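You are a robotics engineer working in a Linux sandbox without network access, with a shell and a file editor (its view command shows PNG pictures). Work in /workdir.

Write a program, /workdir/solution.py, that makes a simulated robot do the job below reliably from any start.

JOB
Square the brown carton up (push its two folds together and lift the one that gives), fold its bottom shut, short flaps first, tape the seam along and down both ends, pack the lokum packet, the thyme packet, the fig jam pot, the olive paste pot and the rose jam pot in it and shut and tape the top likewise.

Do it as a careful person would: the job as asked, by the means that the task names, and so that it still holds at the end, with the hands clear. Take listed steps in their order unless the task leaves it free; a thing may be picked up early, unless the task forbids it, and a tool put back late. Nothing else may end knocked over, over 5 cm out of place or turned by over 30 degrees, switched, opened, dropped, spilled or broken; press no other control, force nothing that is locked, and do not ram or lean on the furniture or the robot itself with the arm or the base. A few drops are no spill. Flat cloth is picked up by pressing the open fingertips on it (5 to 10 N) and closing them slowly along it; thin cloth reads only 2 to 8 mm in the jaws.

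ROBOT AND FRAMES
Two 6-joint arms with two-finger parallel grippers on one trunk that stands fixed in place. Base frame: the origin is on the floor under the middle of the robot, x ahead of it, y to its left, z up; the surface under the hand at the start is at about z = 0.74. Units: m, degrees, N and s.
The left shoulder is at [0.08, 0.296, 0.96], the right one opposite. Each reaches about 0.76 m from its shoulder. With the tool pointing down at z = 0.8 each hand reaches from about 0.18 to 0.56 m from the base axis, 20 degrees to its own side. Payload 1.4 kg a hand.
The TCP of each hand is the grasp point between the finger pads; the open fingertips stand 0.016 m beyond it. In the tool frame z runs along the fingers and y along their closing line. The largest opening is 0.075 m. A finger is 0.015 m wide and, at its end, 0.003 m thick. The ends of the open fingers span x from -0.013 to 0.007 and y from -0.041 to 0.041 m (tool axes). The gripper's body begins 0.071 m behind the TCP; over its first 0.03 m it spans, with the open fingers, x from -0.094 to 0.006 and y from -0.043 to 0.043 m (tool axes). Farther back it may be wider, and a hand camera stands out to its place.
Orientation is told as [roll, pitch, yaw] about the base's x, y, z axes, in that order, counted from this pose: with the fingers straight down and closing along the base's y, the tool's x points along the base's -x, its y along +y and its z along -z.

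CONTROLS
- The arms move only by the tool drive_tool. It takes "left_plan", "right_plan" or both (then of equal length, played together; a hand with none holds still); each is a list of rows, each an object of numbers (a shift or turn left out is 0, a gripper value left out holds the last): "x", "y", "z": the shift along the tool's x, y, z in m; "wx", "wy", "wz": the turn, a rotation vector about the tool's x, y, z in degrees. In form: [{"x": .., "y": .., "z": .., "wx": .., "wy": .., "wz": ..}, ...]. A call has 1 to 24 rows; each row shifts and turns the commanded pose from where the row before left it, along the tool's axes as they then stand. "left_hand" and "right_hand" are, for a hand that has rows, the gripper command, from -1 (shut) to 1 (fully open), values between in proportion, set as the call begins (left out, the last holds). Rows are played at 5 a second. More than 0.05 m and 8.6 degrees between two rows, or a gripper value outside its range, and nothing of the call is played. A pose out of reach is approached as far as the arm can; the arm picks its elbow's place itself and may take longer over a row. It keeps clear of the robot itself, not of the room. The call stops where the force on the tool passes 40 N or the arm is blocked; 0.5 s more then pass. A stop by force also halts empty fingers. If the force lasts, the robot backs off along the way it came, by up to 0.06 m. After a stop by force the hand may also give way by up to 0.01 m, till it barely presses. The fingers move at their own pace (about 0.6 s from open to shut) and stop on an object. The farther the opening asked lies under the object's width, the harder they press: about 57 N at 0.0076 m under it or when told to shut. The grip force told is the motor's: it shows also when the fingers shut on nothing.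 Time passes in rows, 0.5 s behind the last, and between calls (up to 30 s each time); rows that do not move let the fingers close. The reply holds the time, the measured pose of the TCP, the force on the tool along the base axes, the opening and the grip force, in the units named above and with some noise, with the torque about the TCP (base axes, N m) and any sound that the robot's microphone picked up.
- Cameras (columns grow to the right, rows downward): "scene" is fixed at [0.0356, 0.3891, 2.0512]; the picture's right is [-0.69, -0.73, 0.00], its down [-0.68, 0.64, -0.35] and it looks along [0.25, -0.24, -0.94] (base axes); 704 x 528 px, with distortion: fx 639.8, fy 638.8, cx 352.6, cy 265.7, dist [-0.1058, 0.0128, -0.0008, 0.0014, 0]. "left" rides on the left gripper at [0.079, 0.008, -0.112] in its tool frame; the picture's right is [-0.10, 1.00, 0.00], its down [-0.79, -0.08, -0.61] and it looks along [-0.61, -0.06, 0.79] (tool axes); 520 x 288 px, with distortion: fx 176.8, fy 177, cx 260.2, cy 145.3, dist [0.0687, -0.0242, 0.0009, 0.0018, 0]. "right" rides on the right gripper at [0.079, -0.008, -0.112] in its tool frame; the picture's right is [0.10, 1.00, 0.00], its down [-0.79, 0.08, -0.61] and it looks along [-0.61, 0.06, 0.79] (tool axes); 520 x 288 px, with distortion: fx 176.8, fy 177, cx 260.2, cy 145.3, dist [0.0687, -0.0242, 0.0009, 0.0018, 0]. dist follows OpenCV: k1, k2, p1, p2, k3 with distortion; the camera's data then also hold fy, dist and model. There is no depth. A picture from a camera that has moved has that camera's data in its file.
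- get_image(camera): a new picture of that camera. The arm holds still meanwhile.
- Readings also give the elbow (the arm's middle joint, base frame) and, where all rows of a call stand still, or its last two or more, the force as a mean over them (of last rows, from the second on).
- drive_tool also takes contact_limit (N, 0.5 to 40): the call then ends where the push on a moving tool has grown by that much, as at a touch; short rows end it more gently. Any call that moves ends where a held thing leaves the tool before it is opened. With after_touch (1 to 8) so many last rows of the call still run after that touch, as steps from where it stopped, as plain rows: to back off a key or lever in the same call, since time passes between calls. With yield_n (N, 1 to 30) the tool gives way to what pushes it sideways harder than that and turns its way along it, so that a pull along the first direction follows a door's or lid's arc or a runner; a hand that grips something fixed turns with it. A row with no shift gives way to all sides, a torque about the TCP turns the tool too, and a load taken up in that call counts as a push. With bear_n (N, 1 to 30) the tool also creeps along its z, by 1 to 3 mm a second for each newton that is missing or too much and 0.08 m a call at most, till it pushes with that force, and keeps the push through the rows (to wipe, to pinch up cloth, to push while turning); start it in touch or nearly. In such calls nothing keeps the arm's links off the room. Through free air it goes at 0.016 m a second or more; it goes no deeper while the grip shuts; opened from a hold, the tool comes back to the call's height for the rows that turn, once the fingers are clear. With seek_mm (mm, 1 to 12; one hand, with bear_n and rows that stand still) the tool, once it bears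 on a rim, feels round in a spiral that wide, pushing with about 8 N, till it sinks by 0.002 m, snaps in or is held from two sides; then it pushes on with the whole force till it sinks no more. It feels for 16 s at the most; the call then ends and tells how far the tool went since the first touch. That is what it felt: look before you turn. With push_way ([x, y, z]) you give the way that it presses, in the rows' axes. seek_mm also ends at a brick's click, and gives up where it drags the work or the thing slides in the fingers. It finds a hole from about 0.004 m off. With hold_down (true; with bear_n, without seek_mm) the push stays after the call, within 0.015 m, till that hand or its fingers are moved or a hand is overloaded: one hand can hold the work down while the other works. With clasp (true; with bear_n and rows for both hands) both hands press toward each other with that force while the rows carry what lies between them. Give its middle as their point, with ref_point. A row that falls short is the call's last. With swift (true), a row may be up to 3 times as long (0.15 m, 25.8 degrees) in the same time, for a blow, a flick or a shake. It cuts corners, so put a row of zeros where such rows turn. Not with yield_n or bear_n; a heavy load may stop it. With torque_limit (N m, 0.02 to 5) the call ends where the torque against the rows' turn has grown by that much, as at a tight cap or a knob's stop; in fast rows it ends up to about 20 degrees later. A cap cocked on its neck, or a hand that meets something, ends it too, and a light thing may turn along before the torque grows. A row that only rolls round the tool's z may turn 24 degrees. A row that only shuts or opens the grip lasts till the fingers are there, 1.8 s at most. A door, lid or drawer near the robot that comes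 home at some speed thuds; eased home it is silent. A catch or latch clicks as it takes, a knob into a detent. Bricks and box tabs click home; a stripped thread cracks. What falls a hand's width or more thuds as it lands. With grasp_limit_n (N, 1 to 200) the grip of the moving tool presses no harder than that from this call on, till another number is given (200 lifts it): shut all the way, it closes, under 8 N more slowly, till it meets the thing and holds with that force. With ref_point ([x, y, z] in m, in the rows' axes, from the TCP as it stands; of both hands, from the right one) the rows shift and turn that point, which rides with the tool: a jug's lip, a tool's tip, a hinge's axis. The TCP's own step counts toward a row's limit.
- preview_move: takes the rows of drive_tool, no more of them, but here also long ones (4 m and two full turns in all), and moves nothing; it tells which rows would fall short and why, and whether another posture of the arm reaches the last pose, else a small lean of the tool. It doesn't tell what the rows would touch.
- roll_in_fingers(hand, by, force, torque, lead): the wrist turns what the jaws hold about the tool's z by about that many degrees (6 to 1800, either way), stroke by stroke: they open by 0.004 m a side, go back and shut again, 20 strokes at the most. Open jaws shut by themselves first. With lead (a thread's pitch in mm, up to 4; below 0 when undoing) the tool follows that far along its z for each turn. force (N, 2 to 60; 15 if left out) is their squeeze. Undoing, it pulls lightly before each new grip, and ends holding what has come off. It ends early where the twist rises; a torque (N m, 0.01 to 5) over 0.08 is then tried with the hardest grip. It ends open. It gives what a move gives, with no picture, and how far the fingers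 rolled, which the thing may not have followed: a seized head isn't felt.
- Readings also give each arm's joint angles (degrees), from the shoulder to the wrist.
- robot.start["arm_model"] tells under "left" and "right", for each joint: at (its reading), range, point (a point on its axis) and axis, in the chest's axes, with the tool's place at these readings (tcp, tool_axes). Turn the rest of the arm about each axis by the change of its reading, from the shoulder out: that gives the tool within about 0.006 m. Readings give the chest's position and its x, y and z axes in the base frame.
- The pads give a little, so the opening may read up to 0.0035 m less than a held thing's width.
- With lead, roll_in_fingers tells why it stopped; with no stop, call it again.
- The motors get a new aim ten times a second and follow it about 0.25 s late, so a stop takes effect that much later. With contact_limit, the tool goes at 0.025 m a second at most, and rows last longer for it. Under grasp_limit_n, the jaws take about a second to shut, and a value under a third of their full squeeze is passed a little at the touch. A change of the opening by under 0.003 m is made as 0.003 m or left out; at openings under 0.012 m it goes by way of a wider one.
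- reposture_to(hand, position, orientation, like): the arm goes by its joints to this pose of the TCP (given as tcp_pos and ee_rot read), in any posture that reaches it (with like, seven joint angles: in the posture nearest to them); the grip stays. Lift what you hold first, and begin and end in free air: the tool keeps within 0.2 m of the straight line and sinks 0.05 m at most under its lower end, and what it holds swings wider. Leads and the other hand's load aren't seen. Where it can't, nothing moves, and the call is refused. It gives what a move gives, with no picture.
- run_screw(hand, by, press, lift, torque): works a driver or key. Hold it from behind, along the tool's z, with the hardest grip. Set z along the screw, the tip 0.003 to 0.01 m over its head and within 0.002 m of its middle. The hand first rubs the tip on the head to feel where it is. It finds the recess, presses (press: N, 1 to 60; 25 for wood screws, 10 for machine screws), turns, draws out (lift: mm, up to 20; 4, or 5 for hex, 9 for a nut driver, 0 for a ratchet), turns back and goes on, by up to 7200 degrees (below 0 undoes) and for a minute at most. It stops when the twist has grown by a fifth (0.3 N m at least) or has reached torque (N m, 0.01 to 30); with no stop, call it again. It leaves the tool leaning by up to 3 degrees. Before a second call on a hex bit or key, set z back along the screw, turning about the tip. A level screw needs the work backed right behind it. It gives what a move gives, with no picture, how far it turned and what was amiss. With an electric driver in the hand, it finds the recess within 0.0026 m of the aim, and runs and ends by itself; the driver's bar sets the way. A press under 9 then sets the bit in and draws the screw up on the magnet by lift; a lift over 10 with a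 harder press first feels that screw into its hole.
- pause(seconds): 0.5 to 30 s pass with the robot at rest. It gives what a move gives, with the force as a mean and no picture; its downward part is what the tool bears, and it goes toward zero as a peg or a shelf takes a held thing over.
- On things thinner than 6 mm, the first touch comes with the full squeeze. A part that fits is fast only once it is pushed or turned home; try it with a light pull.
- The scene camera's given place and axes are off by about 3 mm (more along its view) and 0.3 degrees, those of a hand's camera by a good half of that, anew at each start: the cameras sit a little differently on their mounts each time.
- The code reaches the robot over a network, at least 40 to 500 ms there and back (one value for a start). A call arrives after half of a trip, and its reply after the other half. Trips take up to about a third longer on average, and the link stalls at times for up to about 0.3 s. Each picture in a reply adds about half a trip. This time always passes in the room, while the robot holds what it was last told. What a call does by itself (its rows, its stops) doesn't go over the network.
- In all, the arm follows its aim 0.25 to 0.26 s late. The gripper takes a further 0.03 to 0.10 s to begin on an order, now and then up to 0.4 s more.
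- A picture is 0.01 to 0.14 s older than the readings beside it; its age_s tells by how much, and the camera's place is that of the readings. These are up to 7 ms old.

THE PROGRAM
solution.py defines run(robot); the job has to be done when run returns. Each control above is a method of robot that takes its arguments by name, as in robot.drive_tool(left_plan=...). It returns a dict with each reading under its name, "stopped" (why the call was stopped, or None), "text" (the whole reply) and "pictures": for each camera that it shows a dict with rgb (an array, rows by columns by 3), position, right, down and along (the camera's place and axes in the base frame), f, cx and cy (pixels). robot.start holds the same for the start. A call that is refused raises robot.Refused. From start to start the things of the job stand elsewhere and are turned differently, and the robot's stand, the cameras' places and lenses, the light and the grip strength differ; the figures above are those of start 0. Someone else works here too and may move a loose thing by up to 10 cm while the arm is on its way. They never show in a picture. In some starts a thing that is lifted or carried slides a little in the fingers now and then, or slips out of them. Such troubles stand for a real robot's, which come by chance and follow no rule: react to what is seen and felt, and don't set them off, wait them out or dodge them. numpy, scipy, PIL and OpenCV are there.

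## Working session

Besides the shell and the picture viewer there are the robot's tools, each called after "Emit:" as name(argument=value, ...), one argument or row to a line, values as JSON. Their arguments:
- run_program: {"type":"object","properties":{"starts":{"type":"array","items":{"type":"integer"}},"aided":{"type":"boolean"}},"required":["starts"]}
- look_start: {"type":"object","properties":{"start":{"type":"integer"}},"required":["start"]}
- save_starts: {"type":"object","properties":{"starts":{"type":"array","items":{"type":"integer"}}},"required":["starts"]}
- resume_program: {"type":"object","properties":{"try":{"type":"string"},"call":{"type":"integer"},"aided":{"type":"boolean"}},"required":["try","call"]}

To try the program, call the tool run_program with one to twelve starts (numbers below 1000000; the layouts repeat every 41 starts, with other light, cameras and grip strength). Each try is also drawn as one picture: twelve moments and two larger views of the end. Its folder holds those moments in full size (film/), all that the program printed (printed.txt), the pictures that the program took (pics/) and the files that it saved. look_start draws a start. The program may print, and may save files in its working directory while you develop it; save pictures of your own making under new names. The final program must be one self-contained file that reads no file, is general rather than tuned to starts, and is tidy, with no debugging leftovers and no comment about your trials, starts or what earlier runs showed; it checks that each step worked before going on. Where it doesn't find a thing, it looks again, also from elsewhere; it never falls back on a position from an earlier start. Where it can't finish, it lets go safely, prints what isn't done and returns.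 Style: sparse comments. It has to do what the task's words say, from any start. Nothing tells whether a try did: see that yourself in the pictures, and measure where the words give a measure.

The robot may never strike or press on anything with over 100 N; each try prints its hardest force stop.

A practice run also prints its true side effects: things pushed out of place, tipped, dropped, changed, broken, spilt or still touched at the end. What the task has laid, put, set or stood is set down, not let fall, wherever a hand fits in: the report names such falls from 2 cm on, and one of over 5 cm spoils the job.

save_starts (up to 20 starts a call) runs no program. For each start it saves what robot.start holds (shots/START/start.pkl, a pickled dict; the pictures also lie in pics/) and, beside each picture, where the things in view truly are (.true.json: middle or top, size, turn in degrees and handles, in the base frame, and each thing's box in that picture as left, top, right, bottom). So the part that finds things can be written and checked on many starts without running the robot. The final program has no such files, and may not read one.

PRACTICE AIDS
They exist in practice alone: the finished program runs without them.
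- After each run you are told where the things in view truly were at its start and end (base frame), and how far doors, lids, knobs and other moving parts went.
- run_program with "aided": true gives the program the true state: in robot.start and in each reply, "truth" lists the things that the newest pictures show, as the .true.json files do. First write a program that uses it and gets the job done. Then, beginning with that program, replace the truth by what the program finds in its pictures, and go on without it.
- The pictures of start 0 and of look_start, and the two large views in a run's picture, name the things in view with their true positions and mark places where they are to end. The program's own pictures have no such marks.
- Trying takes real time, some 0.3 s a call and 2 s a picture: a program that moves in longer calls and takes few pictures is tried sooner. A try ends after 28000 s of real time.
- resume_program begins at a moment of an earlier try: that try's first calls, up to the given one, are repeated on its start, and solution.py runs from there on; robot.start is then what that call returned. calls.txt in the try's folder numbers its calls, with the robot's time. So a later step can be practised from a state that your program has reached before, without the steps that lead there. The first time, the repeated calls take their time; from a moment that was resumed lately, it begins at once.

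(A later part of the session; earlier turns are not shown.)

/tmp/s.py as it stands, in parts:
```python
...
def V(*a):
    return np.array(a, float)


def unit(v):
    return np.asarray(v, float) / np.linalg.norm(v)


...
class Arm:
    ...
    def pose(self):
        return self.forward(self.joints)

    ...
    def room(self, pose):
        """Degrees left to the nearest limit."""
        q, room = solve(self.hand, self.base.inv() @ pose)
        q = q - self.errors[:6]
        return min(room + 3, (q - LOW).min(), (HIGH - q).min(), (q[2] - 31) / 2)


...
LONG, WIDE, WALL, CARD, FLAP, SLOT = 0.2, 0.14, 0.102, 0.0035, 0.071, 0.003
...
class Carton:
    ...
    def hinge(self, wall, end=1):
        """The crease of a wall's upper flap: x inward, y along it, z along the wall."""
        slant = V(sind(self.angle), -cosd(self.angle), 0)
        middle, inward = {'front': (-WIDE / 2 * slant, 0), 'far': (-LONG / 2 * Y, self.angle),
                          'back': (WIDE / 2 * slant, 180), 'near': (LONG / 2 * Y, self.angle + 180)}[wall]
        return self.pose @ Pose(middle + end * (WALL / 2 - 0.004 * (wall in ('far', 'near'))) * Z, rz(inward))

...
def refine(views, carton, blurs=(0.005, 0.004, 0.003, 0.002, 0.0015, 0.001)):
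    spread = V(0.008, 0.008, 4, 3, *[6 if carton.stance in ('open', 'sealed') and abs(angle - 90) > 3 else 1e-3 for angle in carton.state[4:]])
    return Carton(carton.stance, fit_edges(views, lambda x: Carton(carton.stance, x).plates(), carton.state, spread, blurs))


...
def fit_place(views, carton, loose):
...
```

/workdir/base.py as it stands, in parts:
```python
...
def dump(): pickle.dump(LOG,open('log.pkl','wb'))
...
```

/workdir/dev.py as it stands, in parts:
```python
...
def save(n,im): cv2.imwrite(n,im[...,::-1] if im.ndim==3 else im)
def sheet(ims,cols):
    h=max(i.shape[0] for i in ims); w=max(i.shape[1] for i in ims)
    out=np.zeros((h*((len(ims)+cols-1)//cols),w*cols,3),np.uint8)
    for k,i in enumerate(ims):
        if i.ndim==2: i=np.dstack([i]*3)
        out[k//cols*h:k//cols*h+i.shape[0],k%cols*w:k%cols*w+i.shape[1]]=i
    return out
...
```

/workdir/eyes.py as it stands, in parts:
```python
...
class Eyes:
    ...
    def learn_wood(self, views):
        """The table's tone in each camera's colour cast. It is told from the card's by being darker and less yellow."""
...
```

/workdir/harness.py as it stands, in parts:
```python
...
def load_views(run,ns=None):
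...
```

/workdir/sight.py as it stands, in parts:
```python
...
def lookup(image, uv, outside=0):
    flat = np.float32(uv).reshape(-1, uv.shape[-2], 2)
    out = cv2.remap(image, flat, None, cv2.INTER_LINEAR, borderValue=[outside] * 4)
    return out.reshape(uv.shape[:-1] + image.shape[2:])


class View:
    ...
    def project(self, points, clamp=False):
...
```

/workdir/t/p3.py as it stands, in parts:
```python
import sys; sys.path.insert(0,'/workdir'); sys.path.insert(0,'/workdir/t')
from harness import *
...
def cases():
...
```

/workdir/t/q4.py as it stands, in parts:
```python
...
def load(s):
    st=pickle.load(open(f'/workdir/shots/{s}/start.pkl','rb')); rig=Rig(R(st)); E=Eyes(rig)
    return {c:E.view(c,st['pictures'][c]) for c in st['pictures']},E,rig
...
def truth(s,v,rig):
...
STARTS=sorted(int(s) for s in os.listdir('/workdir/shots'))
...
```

View /workdir/v/a.png

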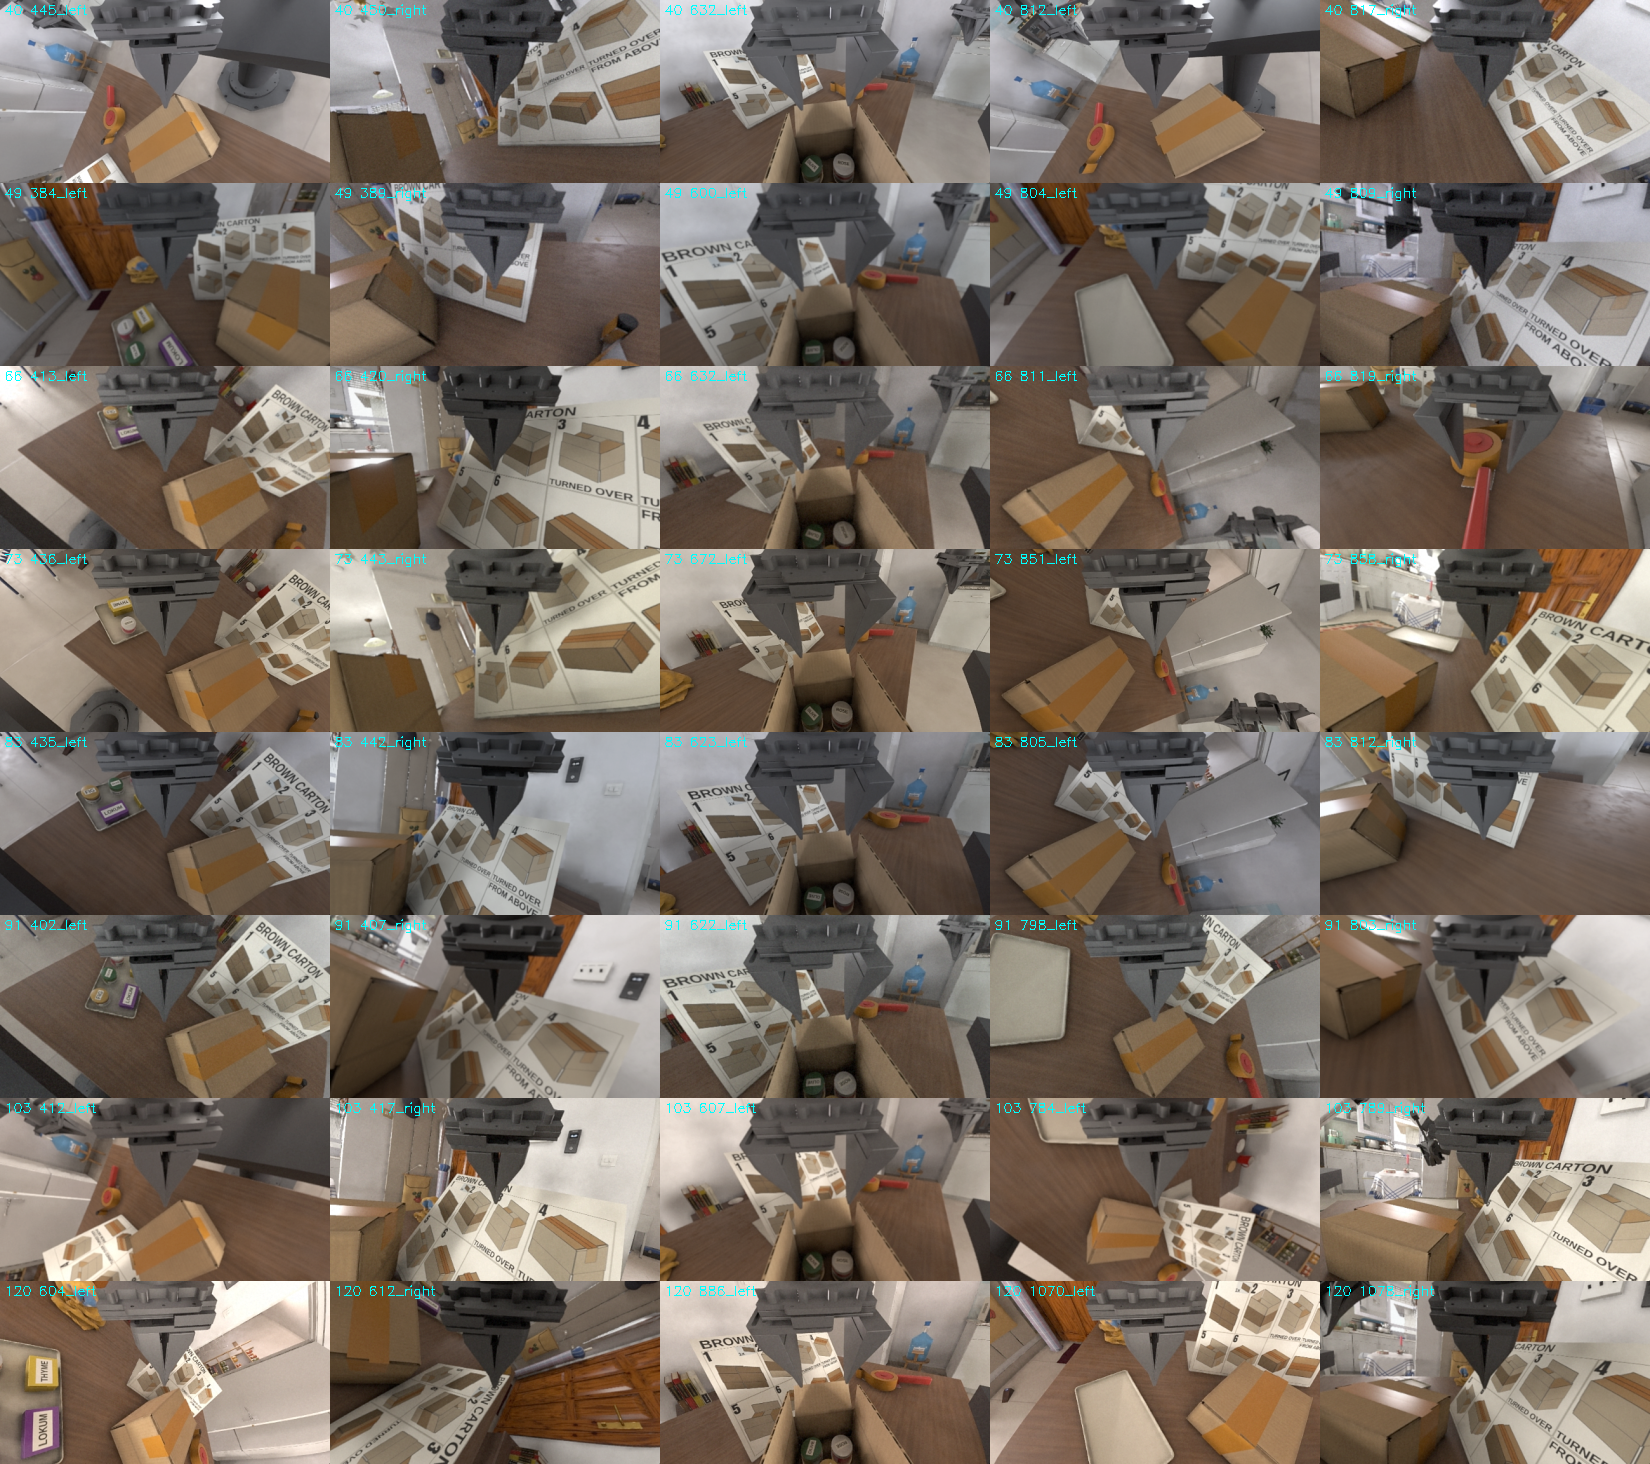

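```bash
cd /workdir && cat > t/q8.py <<'EOF'
import sys; sys.path.insert(0,'/workdir'); sys.path.insert(0,'/workdir/t')
from p3 import *
from dev import save,sheet
ims=[]
for run,n,t in [c for c in cases() if c[2].flaps['front']>85 and c[2].stance=='open' and c[0][:3] in sys.argv[1].split(',')][:12]:
    views=load_views(run,range(n-1,n+12)); c=room.fit_place(views[:2],t,()); row=[]
    for wall in ('near','far'):
        H=c.hinge(wall); P=H@np.array([[[-CARD,y,z] for y in np.arange(-.06,.06,.001)] for z in np.arange(.015,-.105,-.001)]); nrm=-H.R[:,0]
        def q(v):
            uv=v.project(P); d=v.pose.p-P[50,60]
            return (lookup(v.free,uv)>.5).mean()**3*max(0,unit(d)@nrm)*v.f[0]/np.linalg.norm(d)
        v=max(views,key=q); own=room.refine([v],c,(.003,.002,.0015,.001)); H=own.hinge(wall)
        P=H@np.array([[[-CARD,y,z] for y in np.arange(-.06,.06,.001)] for z in np.arange(.0075,-.1125,-.001)])
        im=lookup(v.rgb,v.project(P)); im=np.uint8(np.clip(im*(150/max(im.mean(),1)),0,255)); im=cv2.resize(im,None,fx=1.7,fy=1.7)
        for k in range(0,101,20): cv2.line(im,(0,int(k*1.7)),(14,int(k*1.7)),(0,255,255)); cv2.putText(im,str(k),(16,int(k*1.7)+4),0,.35,(0,255,255),1)
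        cv2.putText(im,run[9:]+wall[0],(150,14),0,.45,(255,255,255),1); ims.append(im)
save('/workdir/v/a.png',sheet(ims,8))
EOF
python t/q8.py 085,087
```

```text
(no output)
```

View /workdir/v/a.png

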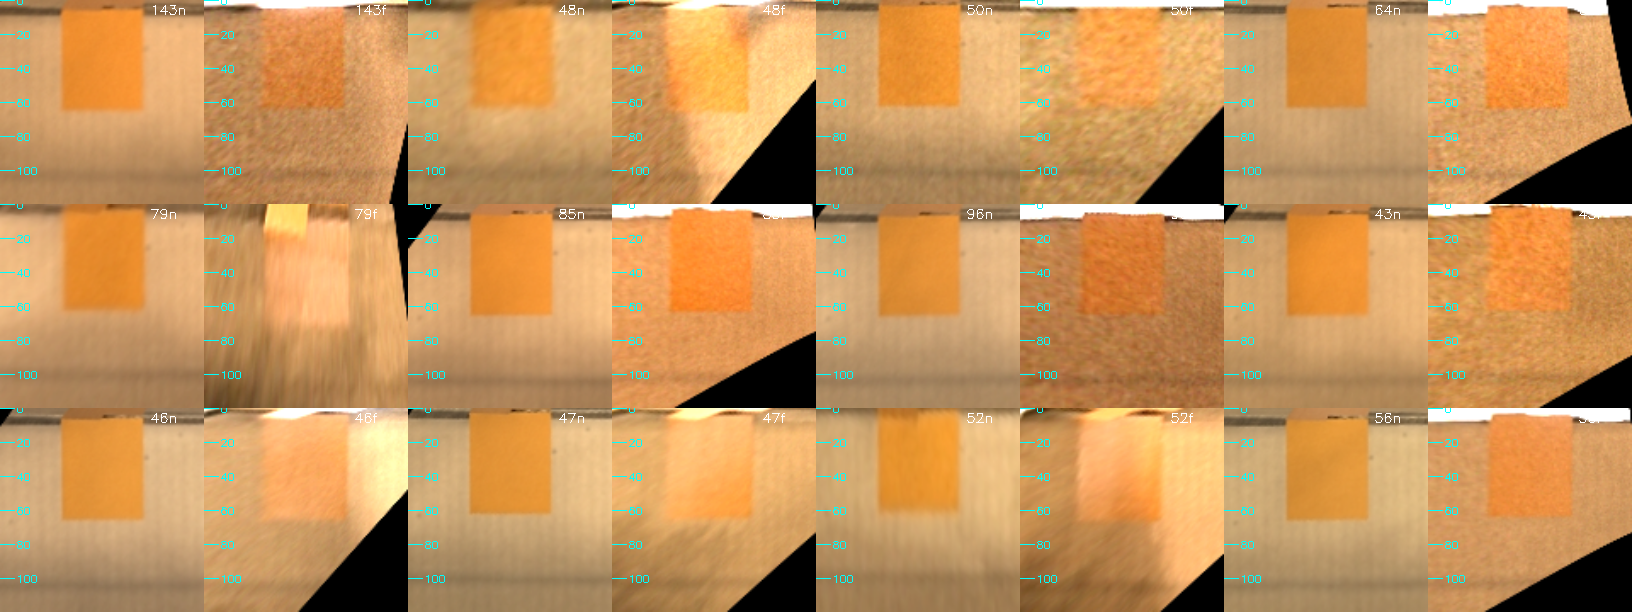

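Emit:
save_starts(
  starts=[6000,6001,6002,6003,6004,6005,6006,6007,6008,6009,6010,6011,6012,6013,6014,6015,6016,6017,6018,6019],
)

```text
shots/6000: start.pkl, pics/000_scene.true.json, pics/000_right.true.json, pics/000_left.true.json
shots/6001: start.pkl, pics/000_scene.true.json, pics/000_right.true.json, pics/000_left.true.json
shots/6002: start.pkl, pics/000_scene.true.json, pics/000_right.true.json, pics/000_left.true.json
shots/6003: start.pkl, pics/000_scene.true.json, pics/000_right.true.json, pics/000_left.true.json
shots/6004: start.pkl, pics/000_scene.true.json, pics/000_right.true.json, pics/000_left.true.json
shots/6005: start.pkl, pics/000_scene.true.json, pics/000_right.true.json, pics/000_left.true.json
shots/6006: start.pkl, pics/000_scene.true.json, pics/000_right.true.json, pics/000_left.true.json
shots/6007: start.pkl, pics/000_scene.true.json, pics/000_right.true.json, pics/000_left.true.json
shots/6008: start.pkl, pics/000_scene.true.json, pics/000_right.true.json, pics/000_left.true.json
shots/6009: start.pkl, pics/000_scene.true.json, pics/000_right.true.json, pics/000_left.true.json
shots/6010: start.pkl, pics/000_scene.true.json, pics/000_right.true.json, pics/000_left.true.json
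shots/6011: start.pkl, pics/000_scene.true.json, pics/000_right.true.json, pics/000_left.true.json
shots/6012: start.pkl, pics/000_scene.true.json, pics/000_right.true.json, pics/000_left.true.json
shots/6013: start.pkl, pics/000_scene.true.json, pics/000_right.true.json, pics/000_left.true.json
shots/6014: start.pkl, pics/000_scene.true.json, pics/000_right.true.json, pics/000_left.true.json
shots/6015: start.pkl, pics/000_scene.true.json, pics/000_right.true.json, pics/000_left.true.json
shots/6016: start.pkl, pics/000_scene.true.json, pics/000_right.true.json, pics/000_left.true.json
shots/6017: start.pkl, pics/000_scene.true.json, pics/000_right.true.json, pics/000_left.true.json
shots/6018: start.pkl, pics/000_scene.true.json, pics/000_right.true.json, pics/000_left.true.json
shots/6019: start.pkl, pics/000_scene.true.json, pics/000_right.true.json, pics/000_left.true.json
```

Emit:
save_starts(
  starts=[6020,6021,6022,6023,6024,6025,6026,6027,6028,6029,6030,6031,6032,6033,6034,6035,6036,6037,6038,6039],
)

```text
shots/6020: start.pkl, pics/000_scene.true.json, pics/000_right.true.json, pics/000_left.true.json
shots/6021: start.pkl, pics/000_scene.true.json, pics/000_right.true.json, pics/000_left.true.json
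shots/6022: start.pkl, pics/000_scene.true.json, pics/000_right.true.json, pics/000_left.true.json
shots/6023: start.pkl, pics/000_scene.true.json, pics/000_right.true.json, pics/000_left.true.json
shots/6024: start.pkl, pics/000_scene.true.json, pics/000_right.true.json, pics/000_left.true.json
shots/6025: start.pkl, pics/000_scene.true.json, pics/000_right.true.json, pics/000_left.true.json
shots/6026: start.pkl, pics/000_scene.true.json, pics/000_right.true.json, pics/000_left.true.json
shots/6027: start.pkl, pics/000_scene.true.json, pics/000_right.true.json, pics/000_left.true.json
shots/6028: start.pkl, pics/000_scene.true.json, pics/000_right.true.json, pics/000_left.true.json
shots/6029: start.pkl, pics/000_scene.true.json, pics/000_right.true.json, pics/000_left.true.json
shots/6030: start.pkl, pics/000_scene.true.json, pics/000_right.true.json, pics/000_left.true.json
shots/6031: start.pkl, pics/000_scene.true.json, pics/000_right.true.json, pics/000_left.true.json
shots/6032: start.pkl, pics/000_scene.true.json, pics/000_right.true.json, pics/000_left.true.json
shots/6033: start.pkl, pics/000_scene.true.json, pics/000_right.true.json, pics/000_left.true.json
shots/6034: start.pkl, pics/000_scene.true.json, pics/000_right.true.json, pics/000_left.true.json
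shots/6035: start.pkl, pics/000_scene.true.json, pics/000_right.true.json, pics/000_left.true.json
shots/6036: start.pkl, pics/000_scene.true.json, pics/000_right.true.json, pics/000_left.true.json
shots/6037: start.pkl, pics/000_scene.true.json, pics/000_right.true.json, pics/000_left.true.json
shots/6038: start.pkl, pics/000_scene.true.json, pics/000_right.true.json, pics/000_left.true.json
shots/6039: start.pkl, pics/000_scene.true.json, pics/000_right.true.json, pics/000_left.true.json
```

Emit:
save_starts(
  starts=[6040,6041,6042,6043,6044,6045,6046,6047,6048,6049,6050,6051,6052,6053,6054,6055,6056,6057,6058,6059],
)

```text
shots/6040: start.pkl, pics/000_scene.true.json, pics/000_right.true.json, pics/000_left.true.json
shots/6041: start.pkl, pics/000_scene.true.json, pics/000_right.true.json, pics/000_left.true.json
shots/6042: start.pkl, pics/000_scene.true.json, pics/000_right.true.json, pics/000_left.true.json
shots/6043: start.pkl, pics/000_scene.true.json, pics/000_right.true.json, pics/000_left.true.json
shots/6044: start.pkl, pics/000_scene.true.json, pics/000_right.true.json, pics/000_left.true.json
shots/6045: start.pkl, pics/000_scene.true.json, pics/000_right.true.json, pics/000_left.true.json
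shots/6046: start.pkl, pics/000_scene.true.json, pics/000_right.true.json, pics/000_left.true.json
shots/6047: start.pkl, pics/000_scene.true.json, pics/000_right.true.json, pics/000_left.true.json
shots/6048: start.pkl, pics/000_scene.true.json, pics/000_right.true.json, pics/000_left.true.json
shots/6049: start.pkl, pics/000_scene.true.json, pics/000_right.true.json, pics/000_left.true.json
shots/6050: start.pkl, pics/000_scene.true.json, pics/000_right.true.json, pics/000_left.true.json
shots/6051: start.pkl, pics/000_scene.true.json, pics/000_right.true.json, pics/000_left.true.json
shots/6052: start.pkl, pics/000_scene.true.json, pics/000_right.true.json, pics/000_left.true.json
shots/6053: start.pkl, pics/000_scene.true.json, pics/000_right.true.json, pics/000_left.true.json
shots/6054: start.pkl, pics/000_scene.true.json, pics/000_right.true.json, pics/000_left.true.json
shots/6055: start.pkl, pics/000_scene.true.json, pics/000_right.true.json, pics/000_left.true.json
shots/6056: start.pkl, pics/000_scene.true.json, pics/000_right.true.json, pics/000_left.true.json
shots/6057: start.pkl, pics/000_scene.true.json, pics/000_right.true.json, pics/000_left.true.json
shots/6058: start.pkl, pics/000_scene.true.json, pics/000_right.true.json, pics/000_left.true.json
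shots/6059: start.pkl, pics/000_scene.true.json, pics/000_right.true.json, pics/000_left.true.json
```

Emit:
save_starts(
  starts=[6060,6061,6062,6063,6064,6065,6066,6067,6068,6069,6070,6071,6072,6073,6074,6075,6076,6077,6078,6079],
)

```text
shots/6060: start.pkl, pics/000_scene.true.json, pics/000_right.true.json, pics/000_left.true.json
shots/6061: start.pkl, pics/000_scene.true.json, pics/000_right.true.json, pics/000_left.true.json
shots/6062: start.pkl, pics/000_scene.true.json, pics/000_right.true.json, pics/000_left.true.json
shots/6063: start.pkl, pics/000_scene.true.json, pics/000_right.true.json, pics/000_left.true.json
shots/6064: start.pkl, pics/000_scene.true.json, pics/000_right.true.json, pics/000_left.true.json
shots/6065: start.pkl, pics/000_scene.true.json, pics/000_right.true.json, pics/000_left.true.json
shots/6066: start.pkl, pics/000_scene.true.json, pics/000_right.true.json, pics/000_left.true.json
shots/6067: start.pkl, pics/000_scene.true.json, pics/000_right.true.json, pics/000_left.true.json
shots/6068: start.pkl, pics/000_scene.true.json, pics/000_right.true.json, pics/000_left.true.json
shots/6069: start.pkl, pics/000_scene.true.json, pics/000_right.true.json, pics/000_left.true.json
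shots/6070: start.pkl, pics/000_scene.true.json, pics/000_right.true.json, pics/000_left.true.json
shots/6071: start.pkl, pics/000_scene.true.json, pics/000_right.true.json, pics/000_left.true.json
shots/6072: start.pkl, pics/000_scene.true.json, pics/000_right.true.json, pics/000_left.true.json
shots/6073: start.pkl, pics/000_scene.true.json, pics/000_right.true.json, pics/000_left.true.json
shots/6074: start.pkl, pics/000_scene.true.json, pics/000_right.true.json, pics/000_left.true.json
shots/6075: start.pkl, pics/000_scene.true.json, pics/000_right.true.json, pics/000_left.true.json
shots/6076: start.pkl, pics/000_scene.true.json, pics/000_right.true.json, pics/000_left.true.json
shots/6077: start.pkl, pics/000_scene.true.json, pics/000_right.true.json, pics/000_left.true.json
shots/6078: start.pkl, pics/000_scene.true.json, pics/000_right.true.json, pics/000_left.true.json
shots/6079: start.pkl, pics/000_scene.true.json, pics/000_right.true.json, pics/000_left.true.json
```

```bash
cd /workdir && cat > t/q9.py <<'EOF'
import sys; sys.path.insert(0,'/workdir'); sys.path.insert(0,'/workdir/t')
from q4 import *
M={}; bad=[]
for s in STARTS:
    views,E,rig=load(s); E.learn_wood(list(views.values())); m={}
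    for c,v in views.items():
        w=E.wood[c]; t=truth(s,v,rig)
        if t and (abs(w[1]-t[0][1])>.13 or abs(w[2]-t[0][2])>.02): bad.append((s,c,w,t[0]))
        g=v.rgb.astype(np.float32).mean(2); hp=g-cv2.GaussianBlur(g,(0,0),1); e1=np.hypot(cv2.Sobel(g,-1,1,0),cv2.Sobel(g,-1,0,1)); g2=cv2.GaussianBlur(g,(0,0),1.5); e2=np.hypot(cv2.Sobel(g2,-1,1,0),cv2.Sobel(g2,-1,0,1))
        top=e2>np.percentile(e2,97); flat=(e2<np.percentile(e2,30))&(g>25)
        m.update({c[0]+'light':w[0],c[0]+'red':w[1],c[0]+'yel':w[2],c[0]+'sharp':e1[top].mean()/e2[top].mean(),c[0]+'noise':np.median(abs(hp/(g+3))[flat])*100})
    p=views['scene'].pose.p; m.update(x=p[0],y=p[1],z=p[2],f=views['scene'].f[0],res=views['scene'].f[0]/np.linalg.norm(p-V(.4,-.1,.8))); M[s]=m
print(bad); pickle.dump(M,open('/workdir/t/metrics.pkl','wb'))
for k in M[0]:
    o=sorted(M,key=lambda s:M[s][k]); f=lambda L:' '.join(f'{s}:{M[s][k]:.2f}' for s in L); print(k,f(o[:3]),'| %.2f |'%M[o[len(o)//2]][k],f(o[-3:]))
EOF
python t/q9.py
```

```text
[(6014, 'scene', array([ 4.136,  0.363, -0.021], dtype=float32), array([ 3.854,  0.503, -0.011], dtype=float32)), (6015, 'scene', array([3.867, 0.644, 0.004], dtype=float32), array([3.698, 0.814, 0.008], dtype=float32))]
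slight 6057:3.73 38:3.78 5027:3.81 | 4.04 | 5057:4.32 5033:4.34 6010:4.38
sred 6062:0.27 6014:0.36 6065:0.37 | 0.58 | 20:0.75 5019:0.77 120:0.94
syel 30:-0.06 120:-0.05 6039:-0.04 | -0.01 | 5009:0.03 5006:0.04 5041:0.05
ssharp 6025:1.45 5004:1.47 26:1.50 | 1.63 | 6027:1.78 6064:1.78 6032:1.81
snoise 6010:0.41 13:0.44 5001:0.44 | 0.85 | 6076:1.71 6036:1.72 5020:1.87
rlight 6014:3.94 6040:3.95 6042:3.96 | 4.24 | 1:4.48 5023:4.50 6065:4.52
rred 5035:0.37 6065:0.40 5047:0.40 | 0.58 | 6019:0.72 5019:0.72 6027:0.73
ryel 38:-0.05 6037:-0.04 6006:-0.04 | -0.01 | 5038:0.02 6017:0.02 5041:0.02
rsharp 6034:1.36 1:1.37 31:1.38 | 1.56 | 6009:1.72 5006:1.74 6019:1.75
rnoise 6065:0.38 12:0.38 6035:0.38 | 0.73 | 6016:1.42 6063:1.45 5006:1.65
llight 6015:3.64 6033:3.70 6074:3.73 | 4.08 | 6047:4.39 6065:4.40 6052:4.42
lred 13:0.36 5057:0.36 6008:0.37 | 0.58 | 5009:0.76 6015:0.79 6051:0.96
lyel 6004:-0.04 38:-0.04 6025:-0.04 | -0.00 | 6017:0.03 6009:0.03 5055:0.03
lsharp 5040:1.41 6068:1.45 5012:1.45 | 1.66 | 6013:1.87 13:1.88 6054:1.88
lnoise 24:0.34 5025:0.34 18:0.35 | 0.73 | 6014:1.48 9:1.50 5044:1.51
x 29:-0.45 6016:-0.39 6054:-0.35 | 0.17 | 5034:0.44 5041:0.45 6011:0.46
y 6040:-1.38 18:-1.34 5023:-1.26 | -0.19 | 6025:0.62 7:0.67 6054:0.77
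z 120:1.33 5044:1.33 38:1.34 | 1.82 | 6069:2.21 5052:2.22 5032:2.30
f 6:445.90 5008:447.80 6049:449.80 | 556.10 | 6069:639.80 6075:639.80 6079:639.80
res 5032:364.06 6040:369.77 5052:369.93 | 482.81 | 6035:642.04 5033:649.89 5054:685.06
```

```bash
cd /workdir && ls && wc -l *.py
```

```text
__pycache__
base.py
build.py
cal
carton.py
carton_old.py
chk.py
core.py
dev.py
devjob.py
dry.py
ed.py
eyes.py
fitflat.py
harness.py
job.py
kin.py
lab.py
layouts.pkl
lg.sh
lq.sh
old
pics
plan.py
pn.py
poseerr.pkl
pu.py
pv.py
room.py
runs
shots
sight.py
solution.py
start0
steps.py
stub.py
t
t.py
table.py
truecam.py
v
work.py
   140 base.py
    13 build.py
    59 carton.py
    31 carton_old.py
    31 chk.py
   405 core.py
    41 dev.py
   163 devjob.py
    78 dry.py
     4 ed.py
   139 eyes.py
    63 fitflat.py
    65 harness.py
   481 job.py
    26 kin.py
   121 lab.py
   102 plan.py
    17 pn.py
    12 pu.py
    20 pv.py
   238 room.py
   317 sight.py
  2669 solution.py
   814 steps.py
     3 stub.py
    27 t.py
   310 table.py
    25 truecam.py
   323 work.py
  6737 total
```

```bash
cd /workdir && cat eyes.py
```

```text
from sight import *

# ---------------------------------------------------------------- the cameras, and finding the arms' errors

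SCENE_SPREAD = V(0.3, 0.3, 0.3, 0.003, 0.003, 0.004)


def given_pose(picture):
    R = np.column_stack([picture['right'], picture['down'], picture['along']])
    return Pose(picture['position'], Rotation.from_matrix(R).as_matrix())


class Eyes:
    def __init__(self, rig):
        self.rig = rig
        pictures = rig.robot.start['pictures']
        self.mounts = {hand: arm.said.inv() @ given_pose(pictures[hand]) for hand, arm in rig.arms.items()}
        self.scene, self.scene_errors = given_pose(pictures['scene']), np.zeros(6)
        self.wood = {camera: V(4.1, 0.55, -0.02) for camera in pictures}

    def mount(self, hand):
        errors = self.rig.arms[hand].errors
        return self.mounts[hand] @ Pose(errors[14:], turn(errors[11:14]))

    def place(self, camera, joints):
        if camera == 'scene':
            return self.scene @ Pose(self.scene_errors[3:], turn(self.scene_errors[:3]))
        arm = self.rig.arms[camera]
        return arm.forward(joints + arm.errors[:6]) @ self.mount(camera)

    def view(self, camera, picture=None):
        picture = picture or self.rig.robot.get_image(camera=camera)['pictures'][camera]
        arms = self.rig.arms
        joints = None if camera == 'scene' else arms[camera].joints - arms[camera].errors[:6]
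        balls = np.vstack([arm_balls(arm, arm.joints, hand_balls(arm.width)) for arm in arms.values()])
        view = View(camera, picture, self.place(camera, joints), balls, self.wood)
        view.joints = joints
        return view

    def learn_wood(self, views):
        """The table's tone in each camera's colour cast. It is told from the card's by being darker and less yellow."""
        def like(centre):
            return (abs(tone - centre) < (0.55, 0.13, 0.03)).all(1)

        points = (GRID[70:150:2, 100:350:2] + TABLE * Z).reshape(1, -1, 3)
        casts = np.array(list(product([4.1], np.arange(0.3, 1.3, 0.05), np.arange(-0.1, 0.08, 0.01))))
        for camera in self.wood:
            tone = np.vstack([lookup(view.tone, uv)[lookup(view.robot, uv, 1) == 0]
                              for view in views if view.camera == camera for uv in [view.project(points)]])
            wood = max(casts, key=lambda cast: like(cast).sum() + 0.7 * like(cast + V(0.33, 0.02, 0.07)).sum())
            for _ in range(3):
                if like(wood).sum() > 100:
                    self.wood[camera] = wood = np.median(tone[like(wood)], axis=0)
        for view in views:
            view.refresh()

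    def set_errors(self, x, views):
        self.rig.left.calibrate(x[:17])
        self.rig.right.calibrate(x[17:34])
        self.scene_errors = x[34:40]
        for view in views:
            view.pose = self.place(view.camera, view.joints)

    def calibrate(self, views, matches, widths, flat=None):
        """Makes the views agree on the room's features and, if given, on the flat carton's edges."""
        spread = np.r_[ARM_SPREAD, ARM_SPREAD, SCENE_SPREAD, 0.02, 0.02, 5]
        x = np.r_[self.rig.left.errors, self.rig.right.errors, self.scene_errors, np.zeros(3)]
        first, second, rays_a, rays_b = matches
        for width in widths:
            poses, moves = [view.pose for view in views], np.zeros((len(views), 6, len(x)))
            for k, step in enumerate(np.diag(spread)[:40]):
                self.set_errors(x + 0.01 * step, views)
                for n, (view, pose) in enumerate(zip(views, poses)):
                    spin = view.pose.R @ pose.R.T
                    moves[n, :, k] = 100 * np.r_[spin[2, 1], spin[0, 2], spin[1, 0], view.pose.p - pose.p]
            self.set_errors(x, views)
            R, p = np.array([pose.R for pose in poses]), np.array([pose.p for pose in poses])
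            a, b = np.einsum('nij,nj->ni', R[first], rays_a), np.einsum('nij,nj->ni', R[second], rays_b)
            t = p[second] - p[first]
            ta, tb, ab = np.cross(t, a), np.cross(t, b), np.cross(a, b)
            size = np.sqrt((ta ** 2 + tb ** 2).sum(1, keepdims=True)) + 1e-9
            miss = (ab * t).sum(1, keepdims=True) / size
            shift = ab - miss / size * (np.cross(a, ta) + np.cross(b, tb))
            on_a = np.hstack([np.cross(a, -tb - miss / size * np.cross(ta, t)), -shift]) / size
            on_b = np.hstack([np.cross(b, ta - miss / size * np.cross(tb, t)), shift]) / size
            weight = (np.linalg.norm(t, axis=1, keepdims=True) > 0.03) / (1 + (miss / width) ** 2) / max(0.008, width)
            J = [weight * (np.einsum('ni,nik->nk', on_a, moves[first]) + np.einsum('ni,nik->nk', on_b, moves[second]))]
            want = [-(weight * miss)[:, 0]]
            if flat is not None:
                model = Boxes(flat_carton(flat + x[40:]).plates())
                for n, view in enumerate(views):
                    if terms := edge_terms(view, model, width / 3):
                        points, slope = model.place(*terms[:2]), terms[2]
                        rows = -np.hstack([np.cross(points - view.pose.p, slope), slope]) @ moves[n]
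                        spin = np.radians(np.cross(points - model.p.mean(0), slope)[:, 2])
                        rows[:, 40:] = np.column_stack([slope[:, :2], spin]) * spread[40:]
                        J, want = J + [rows], want + [terms[3]]
            J, want = np.vstack(J), np.concatenate(want)
            x = x + spread * np.linalg.solve(J.T @ J + np.eye(len(x)), J.T @ want - x / spread)
            self.set_errors(x, views)
        return np.mean(np.abs(miss) < 0.006)


def match_features(views):
    sift = cv2.SIFT_create(contrastThreshold=0.015, enable_precise_upscale=True)
    found, matches = [], []
    for view in views:
        keys, marks = sift.detectAndCompute(cv2.cvtColor(view.rgb, cv2.COLOR_RGB2GRAY), np.uint8(view.free))
        found.append((view.rays([key.pt for key in keys]), np.sqrt(marks / marks.sum(1, keepdims=True))) if len(keys) > 9 else None)
    for i, j in zip(*np.triu_indices(len(views), 1)):
        if found[i] and found[j]:
            likeness = found[i][1] @ found[j][1].T
            best, top = likeness.argmax(1), np.partition(likeness, -2, axis=1)[:, -2:]
            sure = np.flatnonzero((likeness.argmax(0)[best] == np.arange(len(best))) & (1 - top[:, 1] < 0.55 * (1 - top[:, 0])))
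            if len(sure) >= 6:
                matches += [(i, j, found[i][0][k], found[j][0][best[k]]) for k in sure]
    return [np.array(column) for column in zip(*matches)]


def flat_carton(x):
    return Carton('lying', [*x, 2, 0, 0, 0, 0])


def find_flat(views):
    """x, y and yaw of the flat carton, or None."""
    x, score = search([(chart(views, 'card', 0.008), lambda u, v: patch(u, v, 0.12, 0.17, 0.02))], range(0, 180, 5))
    if score < 0.3:
        return None
    x = climb(lambda x: overlap(views, [('card', [on_table(*x) @ (CORNERS * V(0.12, 0.17, 0.004) + 0.004 * Z)])])[0], x, (0.004, 0.004, 2), 2)[0]

    def slots(x):
        lines = on_table(*x) @ np.array([[[s * u, v + 0.03, 0.01] for s in (-1, 1) for u in np.linspace(0.06, 0.11, 8)]
                                        for v in np.linspace(-0.012, 0.012, 17)])
        depth = [np.nanmean(np.where(lookup(view.free, uv) > 0.99, lookup(view.tone, uv)[..., 0], np.nan), axis=1)
                 for view in views for uv in [view.project(lines)] if (lookup(view.free, uv) > 0.99).mean(1).min() > 0.3]
        return sum(np.median(light) - light.min() for light in depth)

    x = max(x, x - V(0, 0, 180), key=slots)
    return fit_edges(views, lambda x: flat_carton(x).plates(), x, V(0.01, 0.01, 3))
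```

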